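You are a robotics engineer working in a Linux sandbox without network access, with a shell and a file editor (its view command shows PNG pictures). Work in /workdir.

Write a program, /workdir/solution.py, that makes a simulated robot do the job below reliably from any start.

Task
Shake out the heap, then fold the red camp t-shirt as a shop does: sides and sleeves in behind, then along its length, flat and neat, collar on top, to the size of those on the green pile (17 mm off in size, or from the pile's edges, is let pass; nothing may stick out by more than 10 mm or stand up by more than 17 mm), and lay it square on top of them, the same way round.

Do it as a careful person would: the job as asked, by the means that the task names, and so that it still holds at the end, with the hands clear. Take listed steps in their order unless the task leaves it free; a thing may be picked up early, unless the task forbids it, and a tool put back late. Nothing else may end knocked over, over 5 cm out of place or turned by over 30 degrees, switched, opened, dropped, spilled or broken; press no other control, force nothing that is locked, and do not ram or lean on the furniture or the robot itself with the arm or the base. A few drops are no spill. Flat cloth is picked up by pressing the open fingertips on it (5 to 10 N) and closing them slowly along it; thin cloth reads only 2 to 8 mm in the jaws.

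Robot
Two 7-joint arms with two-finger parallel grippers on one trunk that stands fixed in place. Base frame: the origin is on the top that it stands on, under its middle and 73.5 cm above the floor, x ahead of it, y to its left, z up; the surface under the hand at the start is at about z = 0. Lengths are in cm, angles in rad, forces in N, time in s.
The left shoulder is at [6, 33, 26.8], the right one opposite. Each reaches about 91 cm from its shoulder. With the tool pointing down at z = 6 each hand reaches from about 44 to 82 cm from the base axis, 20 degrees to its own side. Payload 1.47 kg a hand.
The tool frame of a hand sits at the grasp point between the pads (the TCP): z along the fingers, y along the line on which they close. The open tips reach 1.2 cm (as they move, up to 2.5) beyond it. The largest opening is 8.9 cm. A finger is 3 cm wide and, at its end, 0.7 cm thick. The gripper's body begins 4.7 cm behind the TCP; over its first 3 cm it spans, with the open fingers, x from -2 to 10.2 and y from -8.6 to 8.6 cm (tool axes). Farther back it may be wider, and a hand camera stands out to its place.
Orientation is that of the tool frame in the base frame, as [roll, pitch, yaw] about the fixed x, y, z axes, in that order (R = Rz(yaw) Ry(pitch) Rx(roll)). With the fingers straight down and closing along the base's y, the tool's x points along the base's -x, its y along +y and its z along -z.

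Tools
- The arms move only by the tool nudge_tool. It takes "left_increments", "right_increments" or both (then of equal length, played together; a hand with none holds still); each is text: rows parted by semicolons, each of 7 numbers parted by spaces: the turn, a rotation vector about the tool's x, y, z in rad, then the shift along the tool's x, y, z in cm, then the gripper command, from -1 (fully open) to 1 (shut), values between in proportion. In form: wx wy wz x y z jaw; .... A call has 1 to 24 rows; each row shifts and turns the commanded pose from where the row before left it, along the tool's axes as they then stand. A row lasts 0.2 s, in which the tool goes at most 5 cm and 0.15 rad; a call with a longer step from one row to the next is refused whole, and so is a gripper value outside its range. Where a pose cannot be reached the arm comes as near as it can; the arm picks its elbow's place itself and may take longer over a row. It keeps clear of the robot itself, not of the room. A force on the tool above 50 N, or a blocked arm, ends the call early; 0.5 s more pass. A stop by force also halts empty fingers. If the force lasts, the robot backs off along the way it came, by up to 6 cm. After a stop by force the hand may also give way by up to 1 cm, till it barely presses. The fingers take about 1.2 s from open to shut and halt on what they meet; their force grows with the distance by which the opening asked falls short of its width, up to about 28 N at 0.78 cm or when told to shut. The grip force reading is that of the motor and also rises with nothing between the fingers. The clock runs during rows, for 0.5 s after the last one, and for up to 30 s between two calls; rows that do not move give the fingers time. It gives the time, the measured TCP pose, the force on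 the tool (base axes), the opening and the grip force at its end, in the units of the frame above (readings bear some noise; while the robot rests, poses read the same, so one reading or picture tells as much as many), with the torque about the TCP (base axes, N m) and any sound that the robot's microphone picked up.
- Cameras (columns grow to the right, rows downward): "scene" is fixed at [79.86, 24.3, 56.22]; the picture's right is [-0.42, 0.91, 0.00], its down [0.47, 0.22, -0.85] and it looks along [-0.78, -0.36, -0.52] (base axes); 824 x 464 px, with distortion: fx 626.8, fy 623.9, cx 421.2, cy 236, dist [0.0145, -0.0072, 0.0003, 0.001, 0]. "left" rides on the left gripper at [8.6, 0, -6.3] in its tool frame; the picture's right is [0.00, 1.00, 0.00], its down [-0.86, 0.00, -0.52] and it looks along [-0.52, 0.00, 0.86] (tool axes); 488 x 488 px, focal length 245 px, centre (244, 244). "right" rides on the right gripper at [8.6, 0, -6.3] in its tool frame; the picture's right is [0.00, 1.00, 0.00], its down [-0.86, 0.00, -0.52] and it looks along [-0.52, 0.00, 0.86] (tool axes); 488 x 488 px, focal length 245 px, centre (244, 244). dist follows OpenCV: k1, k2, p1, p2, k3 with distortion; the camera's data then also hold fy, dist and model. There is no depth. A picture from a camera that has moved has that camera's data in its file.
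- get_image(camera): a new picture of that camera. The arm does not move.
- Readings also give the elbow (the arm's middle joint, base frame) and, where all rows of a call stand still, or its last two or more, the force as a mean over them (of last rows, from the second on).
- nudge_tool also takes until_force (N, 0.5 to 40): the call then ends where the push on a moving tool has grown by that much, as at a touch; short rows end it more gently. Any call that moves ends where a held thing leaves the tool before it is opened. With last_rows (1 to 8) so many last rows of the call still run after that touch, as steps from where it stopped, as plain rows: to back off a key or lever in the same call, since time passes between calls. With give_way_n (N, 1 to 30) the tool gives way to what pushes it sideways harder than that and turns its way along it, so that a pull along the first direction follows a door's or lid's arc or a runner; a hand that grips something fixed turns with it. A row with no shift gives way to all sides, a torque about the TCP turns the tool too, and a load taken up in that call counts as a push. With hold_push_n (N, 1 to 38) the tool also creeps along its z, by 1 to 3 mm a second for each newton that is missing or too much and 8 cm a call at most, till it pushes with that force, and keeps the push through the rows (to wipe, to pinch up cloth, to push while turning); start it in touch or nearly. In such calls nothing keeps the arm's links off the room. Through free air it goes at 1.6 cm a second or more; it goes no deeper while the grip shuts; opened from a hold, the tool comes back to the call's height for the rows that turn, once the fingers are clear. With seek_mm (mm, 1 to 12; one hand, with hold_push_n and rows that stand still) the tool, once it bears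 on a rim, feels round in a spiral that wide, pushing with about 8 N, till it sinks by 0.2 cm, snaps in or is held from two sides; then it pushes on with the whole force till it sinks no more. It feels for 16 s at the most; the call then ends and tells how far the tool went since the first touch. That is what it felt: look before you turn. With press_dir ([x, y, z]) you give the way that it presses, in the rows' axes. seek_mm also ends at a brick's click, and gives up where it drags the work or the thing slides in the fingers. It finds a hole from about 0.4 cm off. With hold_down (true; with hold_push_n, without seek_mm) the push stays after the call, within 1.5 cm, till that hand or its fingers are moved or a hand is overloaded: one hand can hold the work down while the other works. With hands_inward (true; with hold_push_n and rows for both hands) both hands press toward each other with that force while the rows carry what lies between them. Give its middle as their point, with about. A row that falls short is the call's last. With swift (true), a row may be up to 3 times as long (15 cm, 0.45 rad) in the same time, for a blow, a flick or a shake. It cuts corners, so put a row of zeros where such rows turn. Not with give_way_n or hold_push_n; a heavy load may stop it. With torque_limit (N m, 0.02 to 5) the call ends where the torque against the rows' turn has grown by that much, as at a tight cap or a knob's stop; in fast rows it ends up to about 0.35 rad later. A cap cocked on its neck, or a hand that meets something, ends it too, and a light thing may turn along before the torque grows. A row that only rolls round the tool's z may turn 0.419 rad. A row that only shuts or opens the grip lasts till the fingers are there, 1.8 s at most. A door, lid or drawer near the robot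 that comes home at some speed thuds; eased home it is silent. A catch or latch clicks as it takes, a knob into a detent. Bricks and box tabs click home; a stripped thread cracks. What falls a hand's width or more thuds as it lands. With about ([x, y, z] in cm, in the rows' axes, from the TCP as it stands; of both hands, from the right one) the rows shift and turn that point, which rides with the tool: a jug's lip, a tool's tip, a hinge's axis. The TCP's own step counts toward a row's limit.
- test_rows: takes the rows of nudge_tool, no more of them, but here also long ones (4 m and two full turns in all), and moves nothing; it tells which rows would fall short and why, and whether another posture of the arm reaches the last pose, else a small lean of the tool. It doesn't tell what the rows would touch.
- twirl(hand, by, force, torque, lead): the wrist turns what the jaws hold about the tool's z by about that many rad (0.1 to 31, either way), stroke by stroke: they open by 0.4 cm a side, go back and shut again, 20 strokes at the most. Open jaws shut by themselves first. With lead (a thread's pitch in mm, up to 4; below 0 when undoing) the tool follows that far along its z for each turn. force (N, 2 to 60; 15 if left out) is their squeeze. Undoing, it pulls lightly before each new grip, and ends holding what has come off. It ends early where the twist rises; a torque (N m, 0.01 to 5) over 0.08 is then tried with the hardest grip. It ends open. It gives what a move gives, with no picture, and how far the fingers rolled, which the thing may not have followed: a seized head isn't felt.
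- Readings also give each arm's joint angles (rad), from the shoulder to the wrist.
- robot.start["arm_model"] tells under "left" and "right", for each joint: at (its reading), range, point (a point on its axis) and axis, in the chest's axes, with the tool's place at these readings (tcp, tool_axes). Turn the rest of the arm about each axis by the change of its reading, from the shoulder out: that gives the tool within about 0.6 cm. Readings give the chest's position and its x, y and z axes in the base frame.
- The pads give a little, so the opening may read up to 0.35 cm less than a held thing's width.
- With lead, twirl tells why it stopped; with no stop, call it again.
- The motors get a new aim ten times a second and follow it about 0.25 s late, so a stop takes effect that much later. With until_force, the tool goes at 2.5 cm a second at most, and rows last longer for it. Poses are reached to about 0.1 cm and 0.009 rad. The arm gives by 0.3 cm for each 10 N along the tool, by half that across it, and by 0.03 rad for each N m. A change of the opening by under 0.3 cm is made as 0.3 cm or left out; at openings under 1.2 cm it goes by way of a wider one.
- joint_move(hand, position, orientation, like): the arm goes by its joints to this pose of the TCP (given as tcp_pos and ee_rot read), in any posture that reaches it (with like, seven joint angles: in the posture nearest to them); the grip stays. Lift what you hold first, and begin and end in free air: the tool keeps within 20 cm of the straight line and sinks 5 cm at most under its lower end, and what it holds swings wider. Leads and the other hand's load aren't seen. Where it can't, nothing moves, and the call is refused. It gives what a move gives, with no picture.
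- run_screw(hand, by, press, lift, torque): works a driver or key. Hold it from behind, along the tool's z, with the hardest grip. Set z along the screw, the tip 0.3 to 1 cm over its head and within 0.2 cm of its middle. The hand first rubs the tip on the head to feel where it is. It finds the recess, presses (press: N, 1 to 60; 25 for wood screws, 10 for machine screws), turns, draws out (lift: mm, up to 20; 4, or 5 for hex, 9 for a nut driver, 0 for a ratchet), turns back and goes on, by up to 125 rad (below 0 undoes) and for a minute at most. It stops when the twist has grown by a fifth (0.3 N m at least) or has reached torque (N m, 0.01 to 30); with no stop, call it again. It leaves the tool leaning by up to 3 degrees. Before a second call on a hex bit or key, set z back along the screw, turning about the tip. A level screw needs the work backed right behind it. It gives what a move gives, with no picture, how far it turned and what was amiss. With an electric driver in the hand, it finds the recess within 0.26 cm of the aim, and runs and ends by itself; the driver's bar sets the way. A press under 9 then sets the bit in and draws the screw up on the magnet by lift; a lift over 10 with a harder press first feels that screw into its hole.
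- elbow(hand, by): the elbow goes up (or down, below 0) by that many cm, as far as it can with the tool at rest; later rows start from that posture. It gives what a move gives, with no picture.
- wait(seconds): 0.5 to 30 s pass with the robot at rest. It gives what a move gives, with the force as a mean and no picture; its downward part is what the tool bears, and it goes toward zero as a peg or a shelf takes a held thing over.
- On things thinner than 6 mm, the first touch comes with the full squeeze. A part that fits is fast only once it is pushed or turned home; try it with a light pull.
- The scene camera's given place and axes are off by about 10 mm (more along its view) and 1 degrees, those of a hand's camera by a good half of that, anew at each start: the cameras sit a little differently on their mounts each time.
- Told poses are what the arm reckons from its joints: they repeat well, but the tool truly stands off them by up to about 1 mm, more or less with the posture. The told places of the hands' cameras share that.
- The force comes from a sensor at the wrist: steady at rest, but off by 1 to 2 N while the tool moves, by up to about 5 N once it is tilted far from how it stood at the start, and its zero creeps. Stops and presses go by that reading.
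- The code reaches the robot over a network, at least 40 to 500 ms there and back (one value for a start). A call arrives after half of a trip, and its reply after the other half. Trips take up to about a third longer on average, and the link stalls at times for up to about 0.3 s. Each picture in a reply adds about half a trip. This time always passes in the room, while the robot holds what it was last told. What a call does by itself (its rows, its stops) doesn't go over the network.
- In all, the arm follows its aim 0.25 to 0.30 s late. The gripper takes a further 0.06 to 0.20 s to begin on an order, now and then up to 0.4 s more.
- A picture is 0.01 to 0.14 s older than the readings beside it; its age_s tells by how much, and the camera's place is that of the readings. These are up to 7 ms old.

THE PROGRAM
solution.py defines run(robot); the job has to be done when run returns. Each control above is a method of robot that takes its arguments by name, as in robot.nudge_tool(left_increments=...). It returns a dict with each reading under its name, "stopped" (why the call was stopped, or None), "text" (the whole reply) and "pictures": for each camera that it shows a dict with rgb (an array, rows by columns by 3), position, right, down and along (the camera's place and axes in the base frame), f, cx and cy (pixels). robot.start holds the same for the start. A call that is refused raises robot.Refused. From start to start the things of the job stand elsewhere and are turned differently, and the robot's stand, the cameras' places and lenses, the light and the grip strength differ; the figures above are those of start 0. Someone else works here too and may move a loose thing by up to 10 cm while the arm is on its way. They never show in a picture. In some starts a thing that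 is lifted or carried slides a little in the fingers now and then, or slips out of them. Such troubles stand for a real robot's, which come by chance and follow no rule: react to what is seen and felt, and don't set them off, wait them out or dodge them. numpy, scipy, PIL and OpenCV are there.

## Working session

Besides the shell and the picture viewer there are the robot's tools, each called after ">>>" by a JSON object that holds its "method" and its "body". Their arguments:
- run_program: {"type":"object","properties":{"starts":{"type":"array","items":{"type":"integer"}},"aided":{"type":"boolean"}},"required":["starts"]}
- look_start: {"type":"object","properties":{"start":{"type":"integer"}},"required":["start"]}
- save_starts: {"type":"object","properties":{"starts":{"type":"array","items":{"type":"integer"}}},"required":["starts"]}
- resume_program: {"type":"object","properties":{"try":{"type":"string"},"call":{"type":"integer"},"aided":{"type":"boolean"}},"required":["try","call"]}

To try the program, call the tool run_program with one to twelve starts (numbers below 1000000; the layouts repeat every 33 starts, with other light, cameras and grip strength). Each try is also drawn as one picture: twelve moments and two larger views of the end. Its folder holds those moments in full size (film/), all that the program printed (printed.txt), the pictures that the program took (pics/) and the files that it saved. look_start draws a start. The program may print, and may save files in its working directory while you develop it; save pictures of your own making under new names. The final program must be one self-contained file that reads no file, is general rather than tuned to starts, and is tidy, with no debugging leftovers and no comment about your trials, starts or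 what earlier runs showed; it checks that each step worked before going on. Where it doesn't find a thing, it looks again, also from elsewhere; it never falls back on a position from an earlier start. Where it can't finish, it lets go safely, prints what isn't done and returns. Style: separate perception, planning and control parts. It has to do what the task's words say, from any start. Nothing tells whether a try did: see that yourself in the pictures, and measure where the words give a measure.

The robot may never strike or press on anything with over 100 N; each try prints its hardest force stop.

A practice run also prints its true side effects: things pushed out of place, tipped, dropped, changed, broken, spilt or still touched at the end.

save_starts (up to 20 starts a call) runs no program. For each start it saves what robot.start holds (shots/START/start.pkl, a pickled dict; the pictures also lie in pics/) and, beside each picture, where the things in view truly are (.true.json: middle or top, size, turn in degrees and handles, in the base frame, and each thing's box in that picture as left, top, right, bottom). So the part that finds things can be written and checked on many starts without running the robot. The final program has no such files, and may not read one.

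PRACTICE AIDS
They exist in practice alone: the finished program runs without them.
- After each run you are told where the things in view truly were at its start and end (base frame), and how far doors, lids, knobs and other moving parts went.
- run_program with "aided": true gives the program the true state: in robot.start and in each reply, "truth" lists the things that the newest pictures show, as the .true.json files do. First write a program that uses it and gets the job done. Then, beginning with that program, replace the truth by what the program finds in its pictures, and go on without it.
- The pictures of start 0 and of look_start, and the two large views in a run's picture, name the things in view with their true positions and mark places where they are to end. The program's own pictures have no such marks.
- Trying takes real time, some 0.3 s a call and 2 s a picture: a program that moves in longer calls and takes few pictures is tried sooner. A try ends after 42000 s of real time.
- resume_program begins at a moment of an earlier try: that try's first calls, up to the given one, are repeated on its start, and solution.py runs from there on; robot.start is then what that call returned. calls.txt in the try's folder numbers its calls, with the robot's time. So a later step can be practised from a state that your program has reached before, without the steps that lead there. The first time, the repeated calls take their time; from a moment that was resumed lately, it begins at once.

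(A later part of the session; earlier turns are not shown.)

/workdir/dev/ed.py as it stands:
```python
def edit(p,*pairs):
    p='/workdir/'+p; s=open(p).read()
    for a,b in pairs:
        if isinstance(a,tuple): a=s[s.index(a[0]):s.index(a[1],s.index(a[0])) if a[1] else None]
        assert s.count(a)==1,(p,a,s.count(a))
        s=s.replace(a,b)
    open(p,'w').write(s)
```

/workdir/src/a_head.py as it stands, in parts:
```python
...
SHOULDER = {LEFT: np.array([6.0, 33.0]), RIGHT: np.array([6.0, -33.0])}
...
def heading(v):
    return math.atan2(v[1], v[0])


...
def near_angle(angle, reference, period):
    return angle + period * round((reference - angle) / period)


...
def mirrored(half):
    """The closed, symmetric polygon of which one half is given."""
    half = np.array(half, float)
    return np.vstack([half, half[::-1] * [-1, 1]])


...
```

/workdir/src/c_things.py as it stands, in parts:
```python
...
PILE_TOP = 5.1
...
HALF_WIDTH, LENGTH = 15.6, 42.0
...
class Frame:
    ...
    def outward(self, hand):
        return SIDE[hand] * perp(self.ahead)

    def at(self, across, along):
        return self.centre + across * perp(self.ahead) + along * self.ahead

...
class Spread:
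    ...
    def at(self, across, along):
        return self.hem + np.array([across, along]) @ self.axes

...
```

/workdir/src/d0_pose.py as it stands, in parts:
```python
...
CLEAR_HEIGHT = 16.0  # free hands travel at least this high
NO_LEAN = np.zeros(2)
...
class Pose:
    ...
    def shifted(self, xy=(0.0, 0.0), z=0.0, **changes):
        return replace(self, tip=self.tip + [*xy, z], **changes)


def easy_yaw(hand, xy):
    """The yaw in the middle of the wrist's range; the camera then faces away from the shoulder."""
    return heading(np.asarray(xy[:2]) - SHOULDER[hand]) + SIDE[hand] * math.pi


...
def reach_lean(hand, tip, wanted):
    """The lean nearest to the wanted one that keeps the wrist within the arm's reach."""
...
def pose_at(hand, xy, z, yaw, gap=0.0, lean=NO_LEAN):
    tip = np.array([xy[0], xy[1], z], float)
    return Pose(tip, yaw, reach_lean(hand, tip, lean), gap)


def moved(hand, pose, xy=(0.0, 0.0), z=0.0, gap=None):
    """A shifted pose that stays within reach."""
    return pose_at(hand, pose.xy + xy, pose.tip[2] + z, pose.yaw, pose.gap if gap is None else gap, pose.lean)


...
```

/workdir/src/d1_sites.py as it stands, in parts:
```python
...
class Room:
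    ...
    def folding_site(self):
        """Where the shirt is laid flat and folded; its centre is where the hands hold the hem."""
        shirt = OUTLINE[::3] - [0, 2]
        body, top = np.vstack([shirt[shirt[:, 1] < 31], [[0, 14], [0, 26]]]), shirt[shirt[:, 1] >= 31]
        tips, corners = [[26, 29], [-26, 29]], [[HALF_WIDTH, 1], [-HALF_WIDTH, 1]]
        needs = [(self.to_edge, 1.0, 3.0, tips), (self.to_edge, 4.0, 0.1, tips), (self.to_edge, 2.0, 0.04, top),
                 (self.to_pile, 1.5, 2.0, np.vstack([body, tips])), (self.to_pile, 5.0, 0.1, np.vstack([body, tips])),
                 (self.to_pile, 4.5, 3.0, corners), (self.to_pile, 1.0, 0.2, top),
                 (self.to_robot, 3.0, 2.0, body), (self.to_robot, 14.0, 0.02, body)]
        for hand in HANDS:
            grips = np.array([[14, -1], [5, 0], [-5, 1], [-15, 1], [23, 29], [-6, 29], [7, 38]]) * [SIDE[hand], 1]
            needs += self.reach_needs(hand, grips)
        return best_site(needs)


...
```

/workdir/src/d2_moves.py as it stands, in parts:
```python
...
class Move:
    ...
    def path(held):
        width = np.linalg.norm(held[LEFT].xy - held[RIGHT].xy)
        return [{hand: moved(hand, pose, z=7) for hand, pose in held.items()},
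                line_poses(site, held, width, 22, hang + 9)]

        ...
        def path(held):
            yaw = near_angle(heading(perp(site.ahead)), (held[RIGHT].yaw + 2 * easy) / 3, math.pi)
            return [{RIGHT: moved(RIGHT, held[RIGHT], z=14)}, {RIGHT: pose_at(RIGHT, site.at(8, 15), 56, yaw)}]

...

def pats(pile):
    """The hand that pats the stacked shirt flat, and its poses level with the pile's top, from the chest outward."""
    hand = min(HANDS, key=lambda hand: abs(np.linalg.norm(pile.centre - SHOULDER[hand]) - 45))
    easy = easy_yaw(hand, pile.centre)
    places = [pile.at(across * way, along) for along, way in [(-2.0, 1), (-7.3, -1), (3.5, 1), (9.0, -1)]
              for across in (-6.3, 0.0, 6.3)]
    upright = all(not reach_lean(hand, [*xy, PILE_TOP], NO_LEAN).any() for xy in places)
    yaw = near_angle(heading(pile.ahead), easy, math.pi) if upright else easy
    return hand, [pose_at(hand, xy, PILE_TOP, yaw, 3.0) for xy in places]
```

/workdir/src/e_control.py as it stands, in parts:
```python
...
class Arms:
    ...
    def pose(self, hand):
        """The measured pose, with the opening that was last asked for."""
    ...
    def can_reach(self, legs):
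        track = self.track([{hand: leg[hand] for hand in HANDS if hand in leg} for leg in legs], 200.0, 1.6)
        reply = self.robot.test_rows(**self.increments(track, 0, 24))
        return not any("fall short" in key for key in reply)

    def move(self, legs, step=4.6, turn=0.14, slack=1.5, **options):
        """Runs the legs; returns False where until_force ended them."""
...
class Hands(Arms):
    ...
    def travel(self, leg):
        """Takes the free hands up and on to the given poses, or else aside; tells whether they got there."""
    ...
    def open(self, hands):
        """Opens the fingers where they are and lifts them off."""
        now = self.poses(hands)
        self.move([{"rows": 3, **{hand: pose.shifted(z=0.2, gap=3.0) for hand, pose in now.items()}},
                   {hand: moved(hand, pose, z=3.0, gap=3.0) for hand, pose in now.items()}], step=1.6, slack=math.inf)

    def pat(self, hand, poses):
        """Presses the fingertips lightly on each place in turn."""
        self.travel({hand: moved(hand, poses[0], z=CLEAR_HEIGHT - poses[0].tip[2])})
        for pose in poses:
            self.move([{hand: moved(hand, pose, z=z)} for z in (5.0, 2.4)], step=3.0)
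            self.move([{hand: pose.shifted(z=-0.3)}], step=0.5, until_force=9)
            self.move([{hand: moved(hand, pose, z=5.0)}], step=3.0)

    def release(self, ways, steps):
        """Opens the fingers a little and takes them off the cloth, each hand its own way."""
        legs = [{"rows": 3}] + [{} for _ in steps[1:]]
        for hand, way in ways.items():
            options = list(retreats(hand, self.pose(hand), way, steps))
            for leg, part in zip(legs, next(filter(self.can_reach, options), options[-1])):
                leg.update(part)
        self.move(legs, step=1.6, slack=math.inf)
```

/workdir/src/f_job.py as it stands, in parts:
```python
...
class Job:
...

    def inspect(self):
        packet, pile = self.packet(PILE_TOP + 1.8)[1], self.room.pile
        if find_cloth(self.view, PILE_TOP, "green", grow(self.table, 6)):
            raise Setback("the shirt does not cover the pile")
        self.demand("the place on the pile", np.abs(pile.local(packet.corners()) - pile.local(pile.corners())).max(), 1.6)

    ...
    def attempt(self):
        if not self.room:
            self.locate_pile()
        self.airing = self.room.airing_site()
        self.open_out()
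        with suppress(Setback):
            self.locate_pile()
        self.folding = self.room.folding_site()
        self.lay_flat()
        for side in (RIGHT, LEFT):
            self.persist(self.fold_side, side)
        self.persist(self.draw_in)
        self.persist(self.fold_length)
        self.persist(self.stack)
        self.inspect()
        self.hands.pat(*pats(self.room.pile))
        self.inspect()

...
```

View /workdir/dev/m.png

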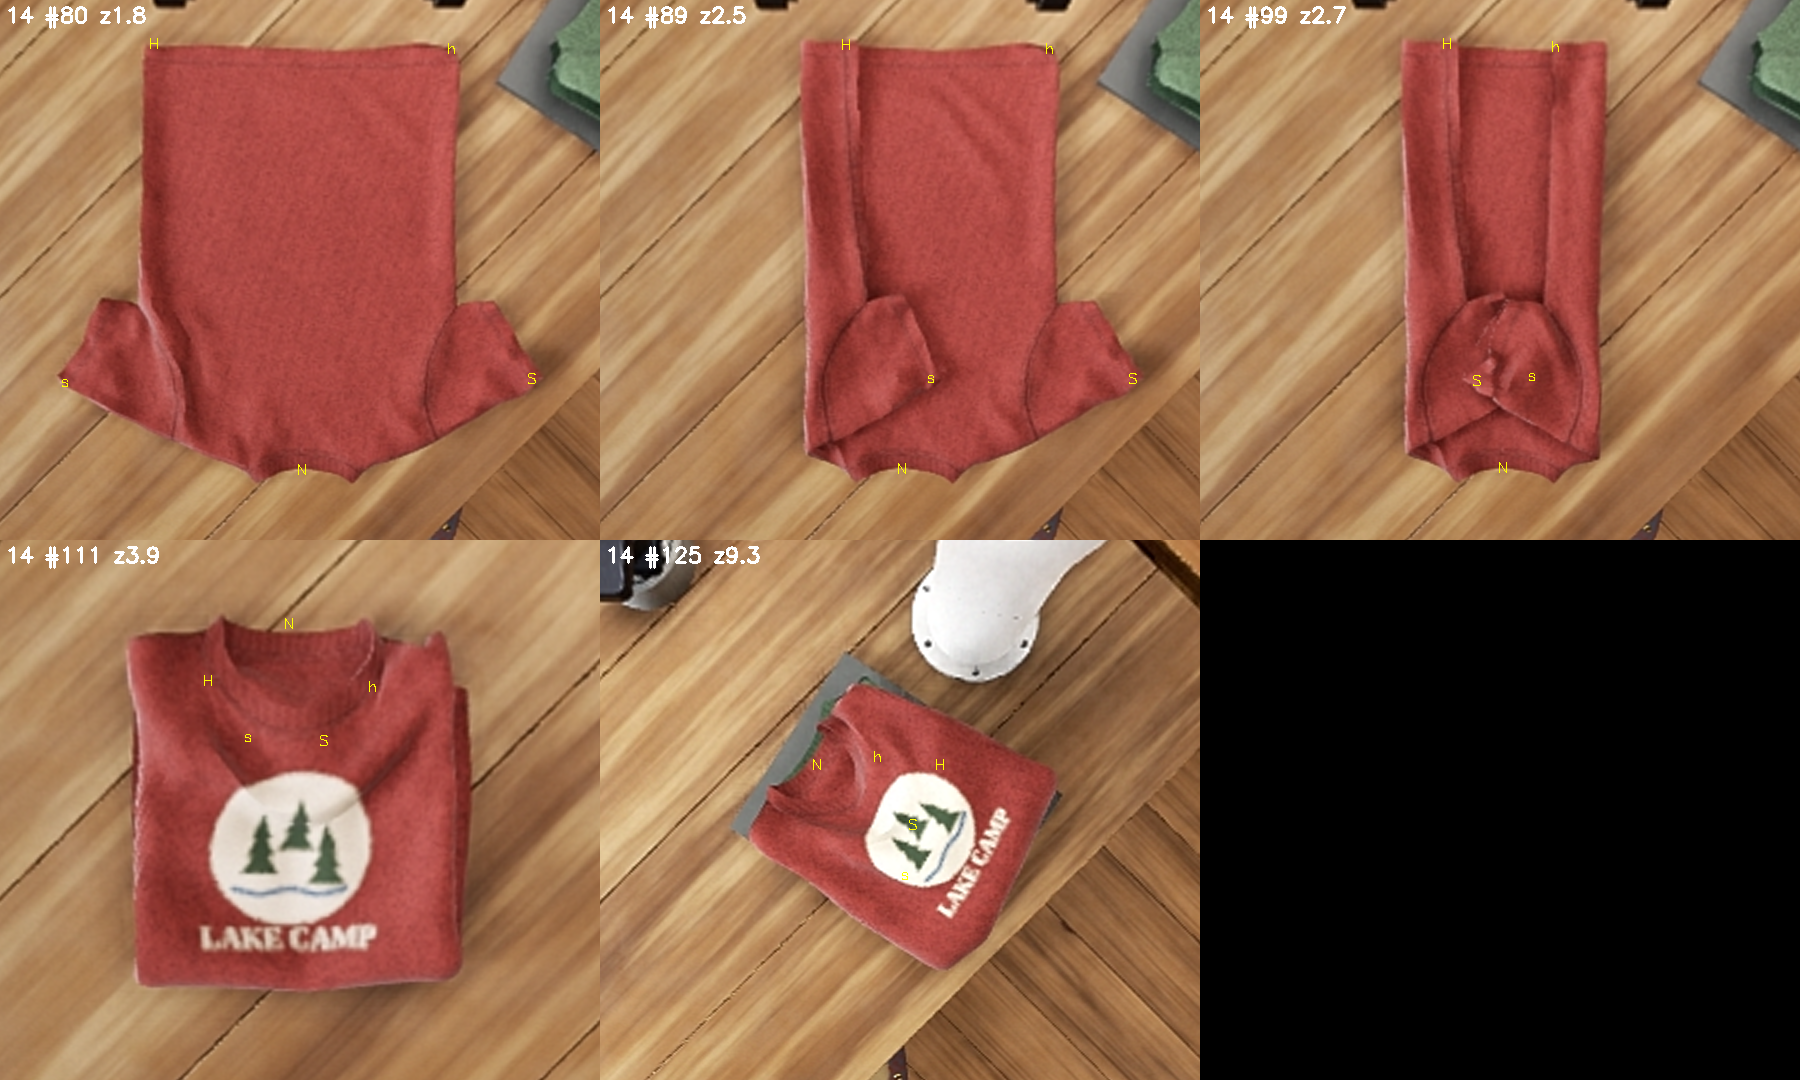

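>>> {"method": "resume_program", "body": {"try": "028_start14", "call": 98, "aided": true}}

```text
start 14: the program ran to its end; ended at 316 s after 49 calls; force stops 0; side effects: none; picture: runs/034_start14/film.png
truly, at the start (base frame, cm): red camp t-shirt middle [37.1, 2.9, 2.9], its own corners (two of the hem, then the upper outer ends) [[31.3, 3.6, 0.1], [37.4, 5.5, 0.1], [43.5, 9.0, 0.1], [31.9, -2.5, 0.1]], the middle of its top edge [42.8, 4.5, 1.7], 21% lying open; folded green t-shirt middle [24.9, 25.0, 4.0], turned 148.0 degrees; folded green t-shirt middle [25.6, 24.4, 1.9], turned 145.0 degrees; shirt board middle [25.3, 25.1, 0.5], turned 147.0 degrees
truly, at the end (base frame, cm): red camp t-shirt middle [25.3, 25.1, 6.3], its own corners (two of the hem, then the upper outer ends) [[26.9, 18.0, 5.8], [19.0, 24.1, 5.9], [21.0, 22.0, 5.6], [25.0, 19.2, 5.2]], the middle of its top edge [19.0, 15.8, 5.2], 30% lying open; folded green t-shirt middle [24.9, 25.0, 4.0], turned 148.0 degrees; folded green t-shirt middle [25.6, 24.4, 1.9], turned 145.0 degrees; shirt board middle [25.3, 25.1, 0.5], turned 147.0 degrees
```

```bash
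cd /workdir && cut -c1-200 runs/034_start14/log.txt | grep -v 'pat/' ; python3 dev/geo.py '034_*'; python3 dev/sv.py 3 034_14
```

```text
[1] travel/swing t=232.9 real=3 | l [26.9,47.0,30.5] F[0.2,0.1,0.2] g3.89 e51 j0.0,-0.0 | r [39.2,-11.1,49.9] F[0.1,0.4,0.5] g4.03 e56 j0.0,0.6 
[2] look right seek/look [[[23.3, -16.7, 1.4], [23.6, -5.8, 1.9], [57.0, -13.7, 1.7], [56.5, -8.1, 1.4]], [65.7, -11.1, 0.2], 0.57, 2.7]
## the width: 1.1 cm off
[3] travel/swing t=235.5 real=6 | l [27.0,47.0,30.5] F[0.1,0.0,0.1] g3.89 e51 j0.0,-0.0 | r [63.7,-18.9,18.5] F[-0.2,0.3,0.4] g4.03 e51 j-0.0,1.8 
[4] travel/swing t=238.9 real=8 | l [64.0,-3.2,18.5] F[0.0,0.3,0.5] g3.89 e43 j-0.1,2.1 | r [63.7,-18.8,18.5] F[-0.3,0.3,0.2] g4.03 e51 j-0.0,1.8 
[5] test take/can_reach
[6] take/take t=240.8 real=14 | l [63.9,-3.1,3.7] F[-0.1,-0.1,0.5] g4.61 e39 j-0.1,2.1 | r [63.7,-18.7,3.7] F[-0.4,0.4,0.8] g4.52 e47 j-0.0,1.8 
[7] take/take t=243.9 real=50 | l [62.1,-3.2,2.9] F[1.7,0.0,7.0] g0.41 e41 j-0.1,2.1 | r [61.8,-18.7,3.0] F[0.5,0.0,7.0] g0.43 e48 j-0.0,1.8 
[8] fold_length/carry t=247.6 real=96 | l [40.9,-3.2,20.5] F[0.1,0.0,-0.1] g0.41 e56 j-0.1,2.5 | r [40.9,-18.7,20.5] F[0.0,0.5,0.1] g0.41 e56 j0.0,2.0 
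[9] fold_length/carry t=251.4 real=147 | l [19.8,-3.2,3.6] F[0.2,0.5,4.5] g0.41 e54 j1.9,3.0 | r [20.4,-18.5,4.0] F[-0.2,0.5,1.9] g0.41 e54 j-0.3,3.1 
[10] test release/can_reach
[11] test release/can_reach r (row 2: joint 4, 7 at its end (1 is at the shoulder); short by 3.3 cm and 0.035 rad; another posture of the ar
[12] test release/can_reach r (row 2: joint 4, 7 at its end (1 is at the shoulder); short by 1.9 cm and 0.017 rad; another posture of the ar
[13] test release/can_reach r (row 2: joint 4, 7 at its end (1 is at the shoulder); short by 0.8 cm and 0.0 rad; another posture of the arm 
[14] test release/can_reach
[15] fold_length/release t=254.2 real=177 | l [14.8,-3.1,6.6] F[0.2,0.2,0.1] g2.0 e51 j1.6,2.8 | r [20.3,-18.5,7.0] F[0.0,0.4,0.5] g2.03 e51 j-0.3,3.0 
[16] look/travel t=255.4 real=180 | l [14.7,-3.2,18.3] F[0.0,0.2,-0.1] g2.0 e50 j1.1,2.7 | r [20.3,-18.6,18.4] F[0.1,0.3,0.6] g2.03 e45 j-0.2,2.9 
[17] travel/swing t=259.5 real=183 | l [14.7,-3.2,18.3] F[0.2,0.1,0.1] g2.0 e50 j1.1,2.7 | r [27.0,-47.0,30.5] F[-0.3,0.3,0.3] g2.03 e51 j0.0,0.0 
[18] travel/swing t=262.3 real=185 | l [18.2,25.2,41.9] F[0.1,-0.3,0.1] g2.0 e43 j-0.0,0.9 | r [27.0,-47.0,30.5] F[-0.3,0.4,0.5] g2.03 e51 j0.0,0.0 
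[19] look left seek/look [[[23.8, -17.0, 1.0], [24.3, -6.5, 0.9], [22.9, -9.2, 0.7], [22.7, -14.0, 0.1]], [16.1, -11.0, 0.2], 0.33, 4.0]
[20] travel/swing t=265.3 real=189 | l [27.0,47.1,30.5] F[0.1,0.0,0.1] g2.0 e51 j0.0,-0.0 | r [27.0,-47.0,30.5] F[-0.3,0.2,0.2] g2.03 e51 j0.0,0.0 
[21] travel/swing t=267.8 real=191 | l [27.0,47.0,30.5] F[0.2,0.0,0.0] g2.0 e51 j0.0,-0.0 | r [21.9,-11.0,34.2] F[0.0,0.4,0.5] g2.03 e50 j0.1,1.0 
[22] look right seek/look [[[23.8, -17.0, 1.0], [24.3, -6.5, 0.9], [22.9, -9.2, 0.7], [22.7, -14.0, 0.1]], [16.1, -11.0, 0.2], 0.33, 4.0]
## the size: 1.2 cm off
## an edge: 0.2 cm off
[23] travel/swing t=270.2 real=194 | l [27.0,47.0,30.5] F[0.0,-0.1,0.2] g2.0 e51 j0.0,-0.0 | r [23.7,-21.0,18.3] F[-0.3,0.4,0.4] g2.03 e43 j0.3,-0.2 
[24] travel/swing t=272.4 real=196 | l [23.6,-1.3,18.3] F[0.4,0.3,0.0] g2.0 e55 j0.4,0.5 | r [23.7,-21.0,18.3] F[-0.3,0.3,0.4] g2.03 e43 j0.3,-0.2 
[25] test take/can_reach
[26] take/take t=276.1 real=201 | l [23.8,-1.3,3.9] F[-0.1,0.0,0.1] g4.61 e56 j0.4,-0.1 | r [23.7,-20.9,3.8] F[0.0,0.3,0.3] g4.64 e33 j-1.6,1.0 
[27] take/take t=279.1 real=236 | l [23.8,-3.7,2.9] F[0.3,1.8,5.3] g0.67 e55 j0.4,-0.1 | r [23.7,-18.6,3.1] F[0.1,-1.1,5.7] g0.75 e33 j-1.7,1.1 
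[28] stack/carry t=282.1 real=282 | l [36.8,-3.7,28.1] F[0.1,-0.1,-0.3] g0.64 e57 j0.1,0.6 | r [36.8,-18.4,28.2] F[-0.4,0.3,0.1] g0.72 e38 j-0.9,1.1 
[29] test first_reachable/can_reach
[30] stack/carry t=288.0 real=373 | l [24.9,38.5,24.3] F[0.1,-0.1,-0.1] g0.64 e37 j-0.4,0.7 | r [37.2,29.9,24.4] F[-0.6,0.0,0.0] g0.72 e44 j-0.1,-0.1 
[31] stack/carry t=291.7 real=438 | l [17.1,24.0,8.9] F[0.6,0.7,2.3] g0.64 e42 j-0.6,2.2 | r [29.5,15.9,8.1] F[-0.8,0.0,0.8] g0.72 e49 j0.0,-0.8 
[32] test release/can_reach l (row 3: the arm would meet the robot's body; short by 1.1 cm and 0.035 rad; no clear posture reaches the last 
[33] test release/can_reach l (row 4: the arm would meet the robot's body; short by 1.6 cm and 0.017 rad; no clear posture reaches the last 
[34] test release/can_reach
[35] test release/can_reach
[36] stack/release t=294.7 real=484 | l [15.8,24.8,13.9] F[-0.2,0.0,-0.3] g2.0 e37 j-0.5,2.2 | r [33.7,13.2,13.0] F[-1.0,0.0,-0.2] g2.03 e50 j-0.0,-0.8 
[37] look/travel t=295.6 real=485 | l [15.8,24.8,18.5] F[0.2,0.2,0.2] g2.0 e38 j-0.4,2.2 | r [33.7,13.1,17.5] F[-1.0,0.0,0.0] g2.03 e51 j-0.0,-0.7 
[38] travel/swing t=297.9 real=488 | l [15.8,24.8,18.5] F[0.3,0.1,0.1] g2.0 e38 j-0.4,2.2 | r [26.9,-47.0,30.5] F[-0.2,0.3,0.4] g2.03 e51 j0.0,-0.0 
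[39] travel/swing t=300.1 real=490 | l [18.1,25.0,39.3] F[-0.2,0.4,0.3] g2.0 e42 j-0.0,0.9 | r [27.0,-47.0,30.5] F[-0.4,0.2,0.4] g2.03 e51 j0.0,-0.0 
[40] look left seek/look [[[27.1, 18.1, 6.2], [19.0, 24.1, 6.0], [21.2, 22.1, 5.9], [25.0, 19.7, 5.2]], [19.2, 16.0, 5.2], 0.29, 9.3]
## the size: 1.3 cm off
## an edge: 0.4 cm off
## the place on the pile: 0.9 cm off
[41] travel/swing t=303.1 real=494 | l [26.9,47.0,30.5] F[0.2,0.1,0.0] g2.0 e51 j0.0,-0.0 | r [27.0,-47.0,30.5] F[-0.4,0.1,0.4] g2.03 e51 j0.0,-0.0 
[42] travel/swing t=305.9 real=497 | l [26.9,47.0,30.5] F[0.2,-0.1,0.0] g2.0 e51 j0.0,-0.0 | r [29.2,20.0,18.5] F[-0.3,0.0,0.0] g2.03 e52 j0.0,-0.1 
[43] _run/pat t=307.2 real=503 | l [26.9,47.0,30.5] F[0.0,0.0,-0.1] g2.0 e51 j0.0,-0.0 | r [29.3,19.9,10.0] F[-0.4,0.2,0.8] g3.04 e50 j0.0,-0.1 
[44] _run/pat t=309.1 real=535 | l [26.9,47.0,30.5] F[0.2,0.0,0.1] g2.0 e51 j0.0,-0.0 | r [29.3,20.0,8.6] F[-0.4,-0.2,3.5] g3.04 e50 j0.0,-0.1 STOP stopped in row 6 (right hand): the force on the tool
[45] _run/pat t=310.3 real=548 | l [26.9,47.0,30.5] F[0.3,-0.2,0.0] g2.0 e51 j0.0,-0.0 | r [29.1,19.8,12.5] F[0.3,0.5,0.2] g3.04 e51 j0.1,-0.1 
[46] _run/pat t=311.9 real=556 | l [26.9,47.0,30.5] F[0.3,-0.2,0.1] g2.0 e51 j0.0,-0.0 | r [23.9,23.3,9.9] F[-0.7,0.3,0.2] g3.04 e49 j0.1,0.0 
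[47] _run/pat t=313.8 real=584 | l [26.9,47.0,30.5] F[0.2,0.1,0.0] g2.0 e51 j0.0,-0.0 | r [24.0,23.5,8.6] F[-0.7,-0.1,3.2] g3.04 e49 j0.1,0.0 STOP stopped in row 6 (right hand): the force on the tool 
[48] _run/pat t=315.0 real=601 | l [26.9,47.0,30.5] F[0.2,-0.1,0.1] g2.0 e51 j0.0,-0.0 | r [23.9,23.2,12.4] F[-0.3,0.1,0.0] g3.04 e50 j0.1,0.0 
[49] _run/pat t=316.0 real=602 | l [26.9,47.0,30.5] F[0.1,0.0,0.2] g2.0 e51 j0.0,-0.0 | r [21.1,25.1,12.5] F[-0.4,0.3,0.2] g3.04 e49 j0.1,0.1  right hand out of reach, approached as far as the arm can
## SETBACK the right hand did not reach its place
034_start14
    strip#2 z2.7 L42.5 w[20.  19.3 18.8 19.1] neck[-0.2 21. ]
    packet#22 z4.0 19.8x23.2
    packet#40 z9.3 19.4x21.1 off[-0.2 -0.1] -0deg edges R-1.0 L0.3 collar0.2 fold-0.8
```

View /workdir/dev/m.png

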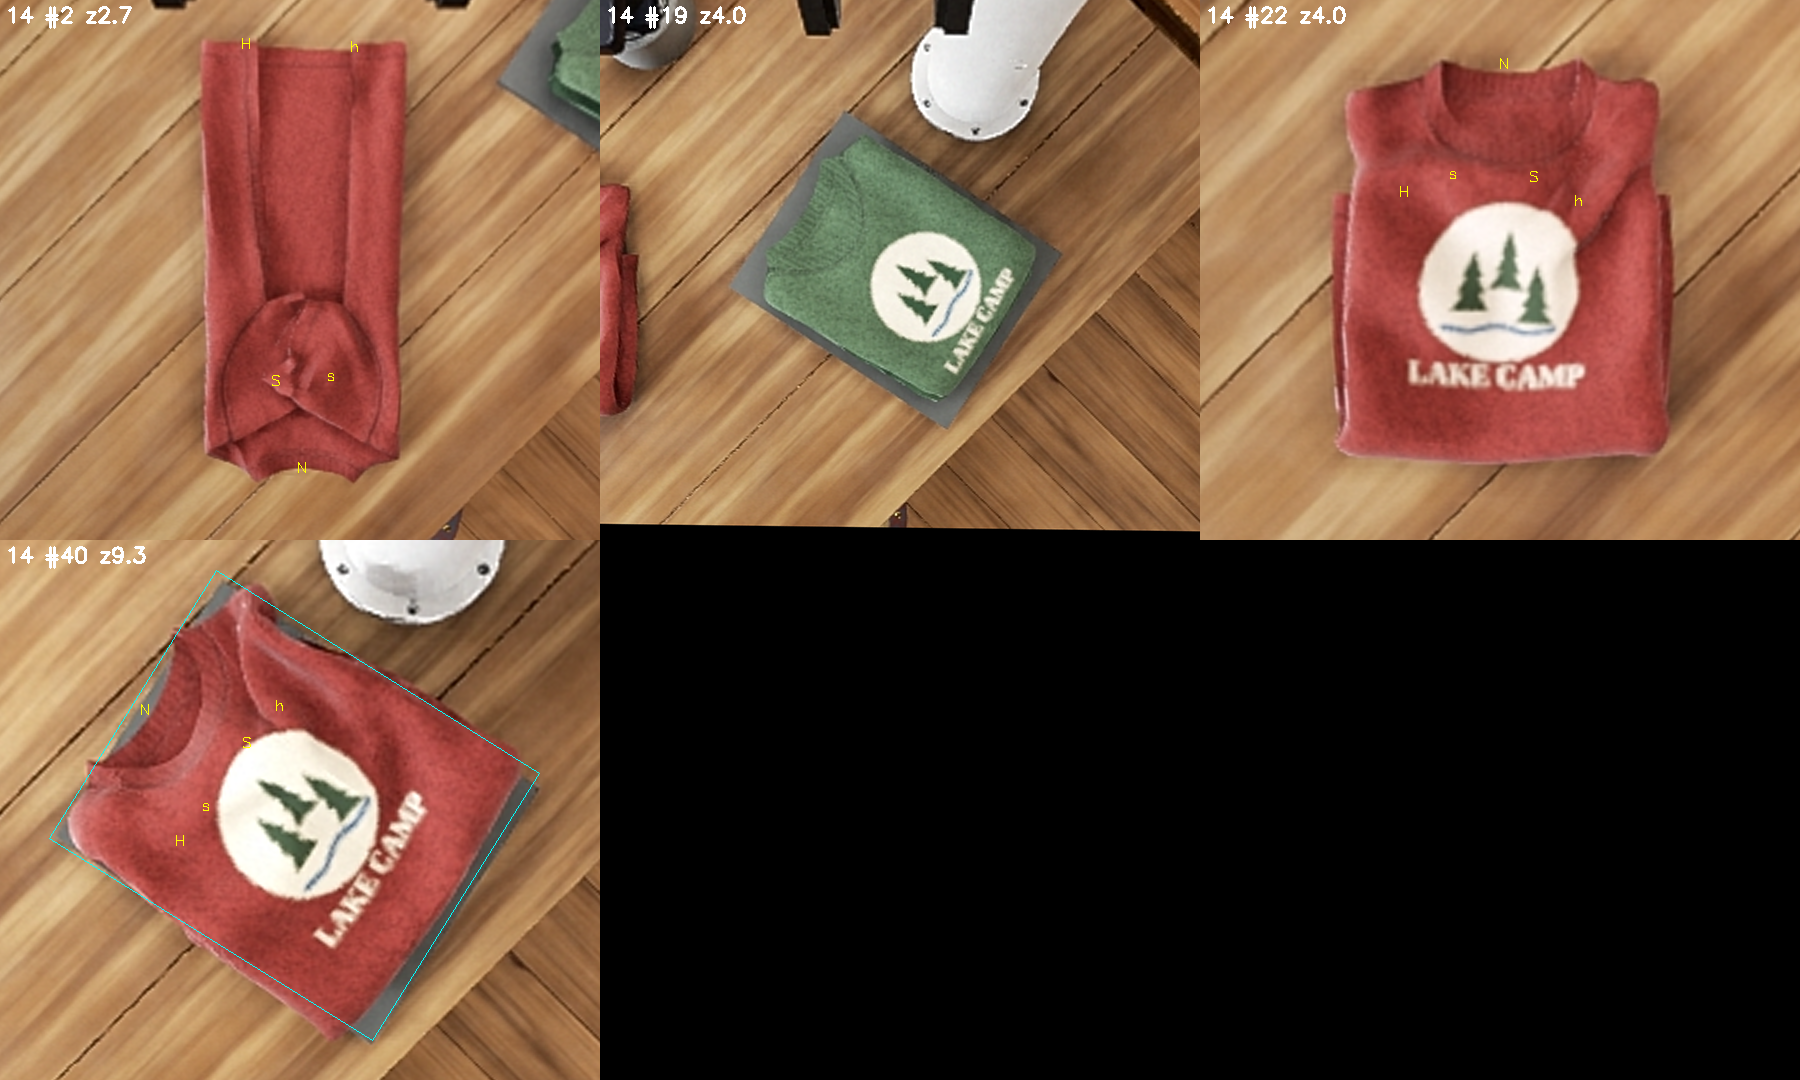

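View /workdir/runs/034_start14/film.png

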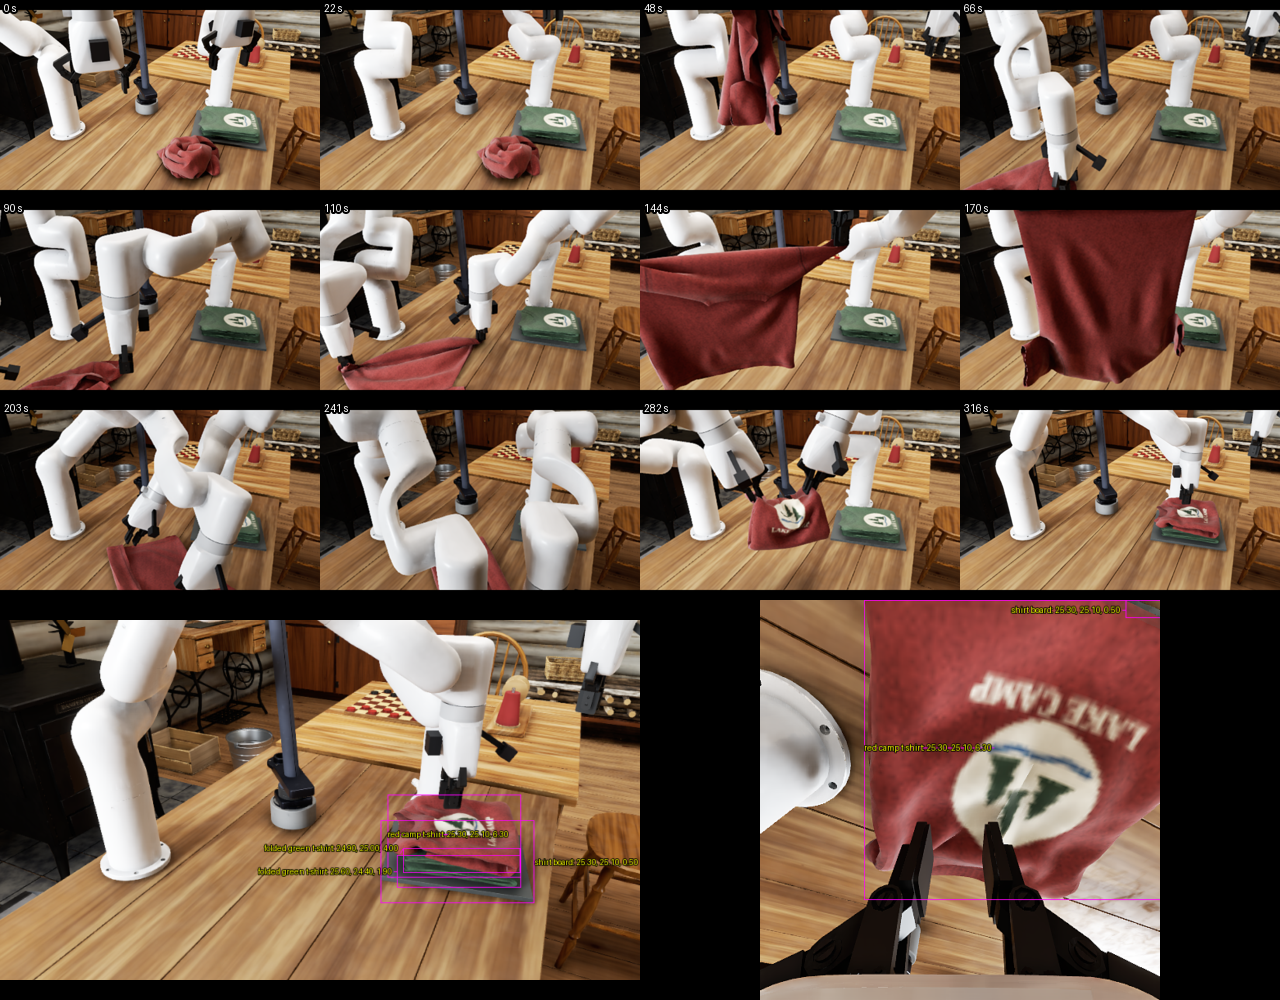

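```bash
cd /workdir && cat dev/sites.py dev/mock.py && python3 dev/sites.py 4 31 25 12 18 14 15 2 30
```

```text
import sys,time; sys.path.insert(0,'/workdir/dev')
from sh import *
exec("".join(open(f'/workdir/src/{n}.py').read() for n in ('d0_pose','d1_sites')))
L=pickle.load(open('/workdir/dev/layouts.pkl','rb')); ims=[]
for n in map(int,sys.argv[1:]):
    l=L[n]; T=np.unpackbits(l['table']).reshape(MAP_SHAPE)>0; B=Box(l["pile"][0],-l["pile"][1],*l["pile"][2:]); t=time.time(); R=Room(T,B); a,f=R.airing_site(),R.folding_site()
    print(n,a.centre,round(math.degrees(heading(a.ahead))),f.centre,round(math.degrees(heading(f.ahead))),round(time.time()-t,1))
    im=np.zeros(MAP_SHAPE+(3,),np.uint8); im[T]=(90,140,180); im[R.to_pile<0]=(60,160,60); im[R.to_robot<0]=255
    for F,pts,c in ((a,mirrored([[26,-1],[18,31]]),(255,0,0)),(f,OUTLINE-[0,2],(0,0,255))):
        cv2.polylines(im,[to_cell(np.array([F.at(*p) for p in pts])).round().astype(np.int32)],True,c,3)
    cv2.putText(im,str(n),(600,430),0,1.8,(0,255,255),3); ims.append(im)
mont(ims,4,470,'/workdir/dev/m.png')
import sys,pickle; sys.path.insert(0,'/workdir')
import solution as S; from solution import *
L=pickle.load(open('/workdir/dev/layouts.pkl','rb')); l=L[int(sys.argv[1])]
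class Mock:
    class Refused(Exception): pass
    def __init__(s):
        s.start=pickle.load(open('/workdir/shots/8/start.pkl','rb')); s.rep={k:v for k,v in s.start.items()}; s.t=0
    def nudge_tool(s,**k):
        r=dict(s.rep); r['stopped']=None; r['text']=''; r['t']=s.t
        for h in HANDS:
            if h+'_increments' not in k: continue
            R=Rotation.from_euler('xyz',r[h+'_ee_rot']).as_matrix(); p=np.array(r[h+'_tcp_pos'],float); j=list(r[h+'_joint angles']); rows=k[h+'_increments'].split(';'); assert len(rows)<=24
            for row in rows:
                v=np.array(row.split(),float); m=3 if k.get('swift') else 1
                assert np.linalg.norm(v[3:6])<=5*m and np.linalg.norm(v[:3])<=.15*m,(row,k)
                a=heading(p[:2]-SHOULDER[h]); p=p+R@v[3:6]; R=R@Rotation.from_rotvec(v[:3]).as_matrix(); j[6]+=SIDE[h]*(-v[2]-(heading(p[:2]-SHOULDER[h])-a))
            r[h+'_tcp_pos']=list(p); r[h+'_ee_rot']=Rotation.from_matrix(R).as_euler('xyz'); r[h+'_joint angles']=j; r[h+'_finger_gap']=max(0.3,(1-v[6])/2*8.9)
        s.t+=len(rows)*.2+.7; s.rep=r
        f=sys._getframe(1); n=[]
        while f: n.append(f.f_code.co_name); f=f.f_back
        if '-v' in sys.argv: print(f"{s.t:.0f}",'/'.join(n[1:4][::-1]),len(rows),*[(np.round(r[h+'_tcp_pos']).tolist(),round(r[h+'_joint angles'][6],1)) for h in HANDS])
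        return r
    def joint_move(s,hand,position,orientation,like):
        r=dict(s.rep); r['stopped']=None; r['text']=''; s.t+=3; r['t']=s.t
        r[hand+'_tcp_pos']=position; r[hand+'_ee_rot']=orientation; r[hand+'_joint angles']=like; s.rep=r
        if '-v' in sys.argv: print(f"{s.t:.0f} swing",hand,np.round(position),round(like[6],1))
        return r
    def elbow(s,hand,by): return s.rep
    def wait(s,seconds): return s.rep
    def test_rows(s,**k): return {}
    def get_image(s,camera): return {"pictures":{camera:s.start['pictures'][camera]}}
def poly(F,pts,white=None):
    m=np.zeros(MAP_SHAPE,np.uint8); cv2.fillPoly(m,[to_cell(np.array([F.at(*p) for p in pts])).round().astype(np.int32)],1)
    return Cloth(m>0,distance_map(F.at(*white))<4 if white else m>9,True)
P=Box(l["pile"][0],-l["pile"][1],*l["pile"][2:]); rect=lambda w,a,b:[[w,a],[w,b],[-w,b],[-w,a]]
def survey(s):
    s.table=np.unpackbits(l['table']).reshape(MAP_SHAPE)>0; s.mounts={h:np.zeros(6) for h in HANDS}; s.places={"red":np.array([40,-5.]),"green":P.centre}
    for leg in SURVEY: s.hands.travel(leg)
Job.survey=survey; cnt={}
def fc(view,z,colour,within):
    f=sys._getframe(1); n=[]
    while f:
        n.append(f.f_code.co_name)
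        if 'self' in f.f_locals and isinstance(f.f_locals['self'],Job): J=f.f_locals['self']; loc=f.f_locals if f.f_code.co_name=='fold_side' else locals().get('loc',{})
        f=f.f_back
    if colour=='green' and 'inspect' in n: return None
    if colour=='green': return poly(P,rect(9,-10.8,10.8),(0,4))
    A,F=J.airing,J.folding
    if 'trail' in n or 'take_far_tip' in n: return poly(A,[[18,15],[0,22],[-28,15],[0,8]])
    if 'take_sleeves' in n or 'open_out' in n: return poly(A,[[24,-1],[-25,-1],[-14,27],[6,19]])
    if 'take_hem' in n: return poly(Frame(A.at(0,31),-A.ahead),OUTLINE)
    if 'inspect' in n: return poly(P,rect(9.3,-11,11),(0,4))
    if 'packet' in n: return poly(F,rect(9.3,-4,18.3),(0,12))
    if 'strip' in n: return poly(F,rect(9.3,-2,39))
    if 'smooth_out' in n:
        cnt['p']=cnt.get('p',0)+1
        if cnt['p']<=2: return poly(F,np.clip(OUTLINE,[-21.5,-9],[21.5,99])-[0,2])
    if loc.get('side')==LEFT: return poly(F,np.clip(OUTLINE,[-9.3,-9],[99,99])-[0,2])
    return poly(F,OUTLINE-[0,2])
S.find_cloth=fc; S.ATTEMPTS=2
run(Mock())
4 [14. -4.] 28 [9. 1.] 16 0.6
31 [ 16. -13.] 28 [ 9. -1.] -4 0.5
25 [ 15. -30.] 0 [ 21. -11.] 0 0.5
12 [ 15. -32.] 0 [ 20. -24.] 4 0.5
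18 [ 14. -33.] 0 [ 9. -3.] -16 0.5
14 [ 24. -23.] 0 [ 26. -12.] 0 0.5
15 [ 27. -31.] 4 [ 25. -22.] 12 0.5
2 [ 15. -22.] 16 [14.  0.] 0 0.5
30 [ 17. -28.] 0 [15. -2.] -16 0.6
```

View /workdir/dev/m.png

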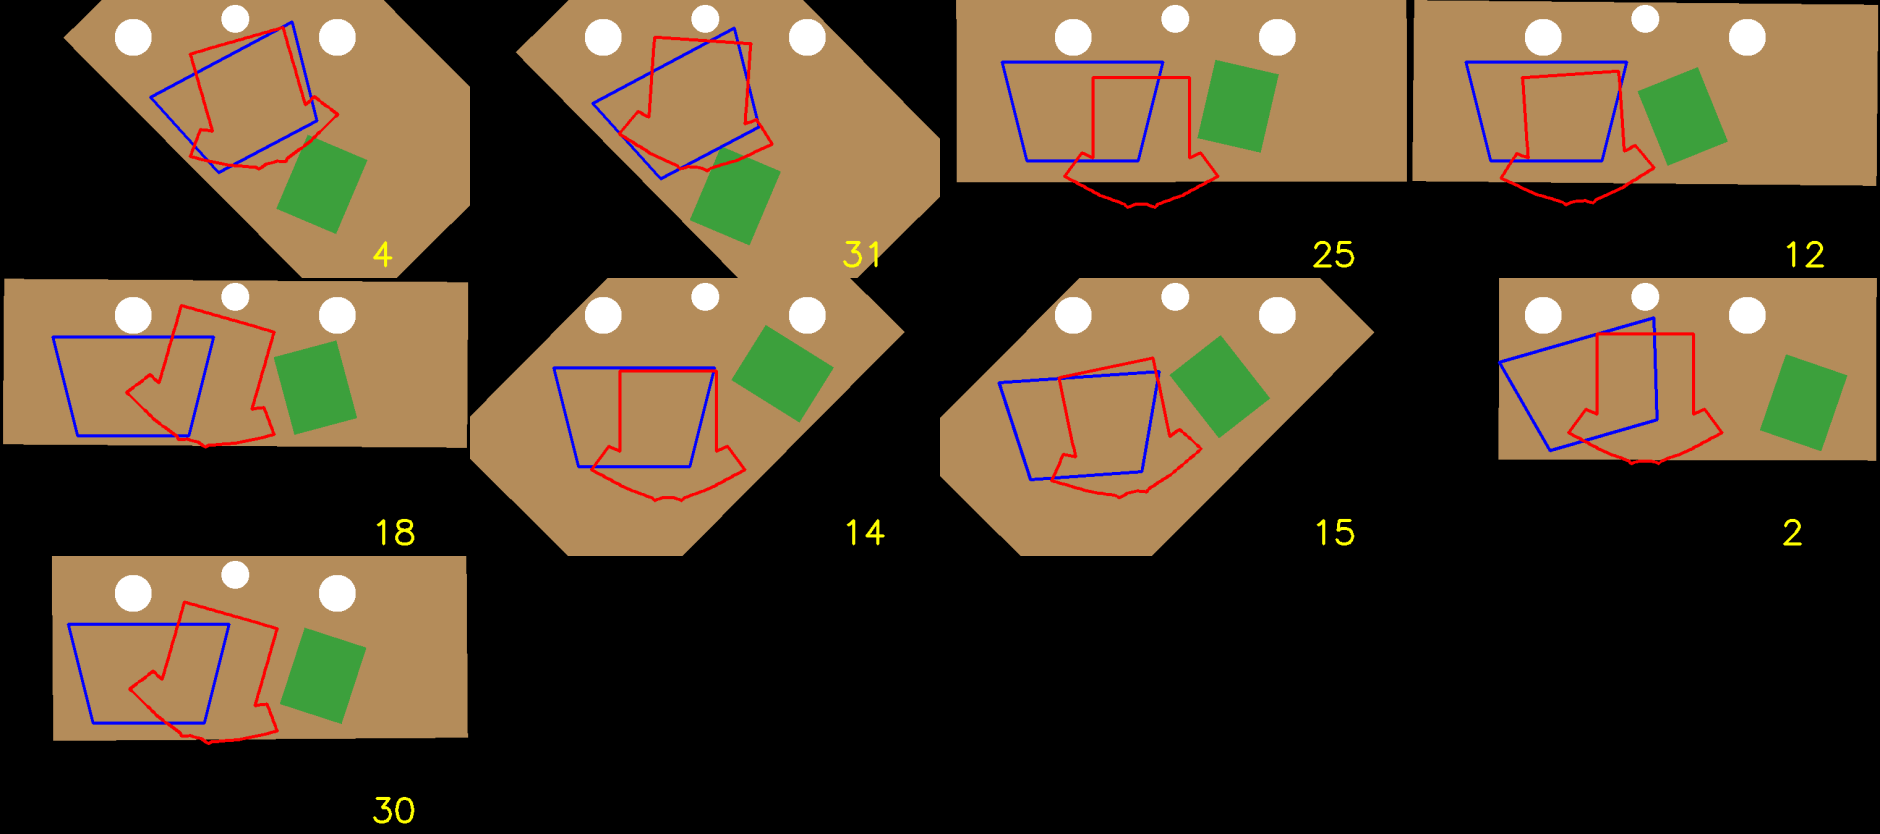

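```bash
cd /workdir && cp -r src old/src_034 && cat > /tmp/e.py <<'EOF'
import sys; sys.path.insert(0,'/workdir/dev')
from ed import edit
edit('src/d1_sites.py',
("(self.to_pile, 4.5, 3.0, corners), (self.to_pile, 1.0, 0.2, top),",
 "(self.to_pile, 4.5, 3.0, corners), (self.to_pile, 2.0, 1.5, shoulders), (self.to_pile, 1.0, 0.2, top),"),
("tips, corners = [[26, 29], [-26, 29]], [[HALF_WIDTH, 1], [-HALF_WIDTH, 1]]",
 "tips, corners, shoulders = (mirrored([point]) for point in ([26, 29], [HALF_WIDTH, 1], [9, 39.5]))"))
s=open('src/d2_moves.py').read(); i=s.index('def pats(pile):')
s=s[:i]+'''def pat_places(pile):
    """Where the stacked shirt is patted flat, from the chest outward."""
    return [pile.at(across * way, along) for along, way in [(-2.0, 1), (-7.3, -1), (3.5, 1), (9.0, -1)]
            for across in (-6.3, 0.0, 6.3)]


def pat_poses(hand, pile, places):
    """A hand's poses level with the pile's top; a leaning hand is turned so that its fingertips stand level."""
    easy = easy_yaw(hand, pile.centre)
    upright = all(not reach_lean(hand, [*xy, PILE_TOP], NO_LEAN).any() for xy in places)
    yaw = near_angle(heading(pile.ahead), easy, math.pi)
    return [pose_at(hand, xy, PILE_TOP, yaw if upright else easy_yaw(hand, xy), 3.0) for xy in places]


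'''
open('src/d2_moves.py','w').write(s)
edit('src/e_control.py',
(('    def pat(self, hand, poses):','    def release('),
'''    def pat(self, hand, pose):
        """Presses the fingertips lightly on a place; tells whether it was within reach."""
        above, near = ({hand: moved(hand, pose, z=z)} for z in (5.0, 2.4))
        if self.pose(hand).tip[2] > CLEAR_HEIGHT - 2:
            self.travel({hand: moved(hand, pose, z=CLEAR_HEIGHT - pose.tip[2])})
        if not self.can_reach([above, {hand: pose}]):
            return False
        self.move([above, near], step=3.0)
        self.move([{hand: pose.shifted(z=-0.3)}], step=0.5, until_force=9)
        self.move([above], step=3.0)
        return True

'''))
edit('src/f_job.py',
("""        self.hands.pat(*pats(self.room.pile))
""","""        with suppress(Setback):
            self.flatten()
"""),
("""    def inspect(self):""","""    def flatten(self):
        pile = self.room.pile
        places = pat_places(pile)
        for hand in sorted(HANDS, key=lambda hand: abs(np.linalg.norm(pile.centre - SHOULDER[hand]) - 45)):
            places = [pose.xy for pose in pat_poses(hand, pile, places) if not self.hands.pat(hand, pose)]

    def inspect(self):"""))
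EOF
cat dev/ed.py; python3 /tmp/e.py && sed -n '/def pat(/,/def release/p' src/e_control.py && python3 dev/sites.py 4 31 25 12 18 14 15 2 30 20 21 1
```

```text
def edit(p,*pairs):
    p='/workdir/'+p; s=open(p).read()
    for a,b in pairs:
        if isinstance(a,tuple): a=s[s.index(a[0]):s.index(a[1],s.index(a[0])) if a[1] else None]
        assert s.count(a)==1,(p,a,s.count(a))
        s=s.replace(a,b)
    open(p,'w').write(s)
    def pat(self, hand, pose):
        """Presses the fingertips lightly on a place; tells whether it was within reach."""
        above, near = ({hand: moved(hand, pose, z=z)} for z in (5.0, 2.4))
        if self.pose(hand).tip[2] > CLEAR_HEIGHT - 2:
            self.travel({hand: moved(hand, pose, z=CLEAR_HEIGHT - pose.tip[2])})
        if not self.can_reach([above, {hand: pose}]):
            return False
        self.move([above, near], step=3.0)
        self.move([{hand: pose.shifted(z=-0.3)}], step=0.5, until_force=9)
        self.move([above], step=3.0)
        return True

    def release(self, ways, steps):
4 [14. -4.] 28 [9. 1.] 12 0.5
31 [ 16. -13.] 28 [ 9. -4.] -8 0.5
25 [ 15. -30.] 0 [ 21. -11.] 0 0.5
12 [ 15. -32.] 0 [ 20. -24.] 4 0.5
18 [ 14. -33.] 0 [ 9. -3.] -16 0.5
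14 [ 24. -23.] 0 [ 26. -12.] 0 0.5
15 [ 27. -31.] 4 [ 25. -22.] 12 0.5
2 [ 15. -22.] 16 [14.  0.] 0 0.5
30 [ 17. -28.] 0 [15. -2.] -16 0.5
20 [ 18. -28.] 0 [16. -2.] -8 0.5
21 [ 17. -28.] 0 [14. -2.] -16 0.6
1 [27. -4.] 0 [21. -2.] 0 0.6
```

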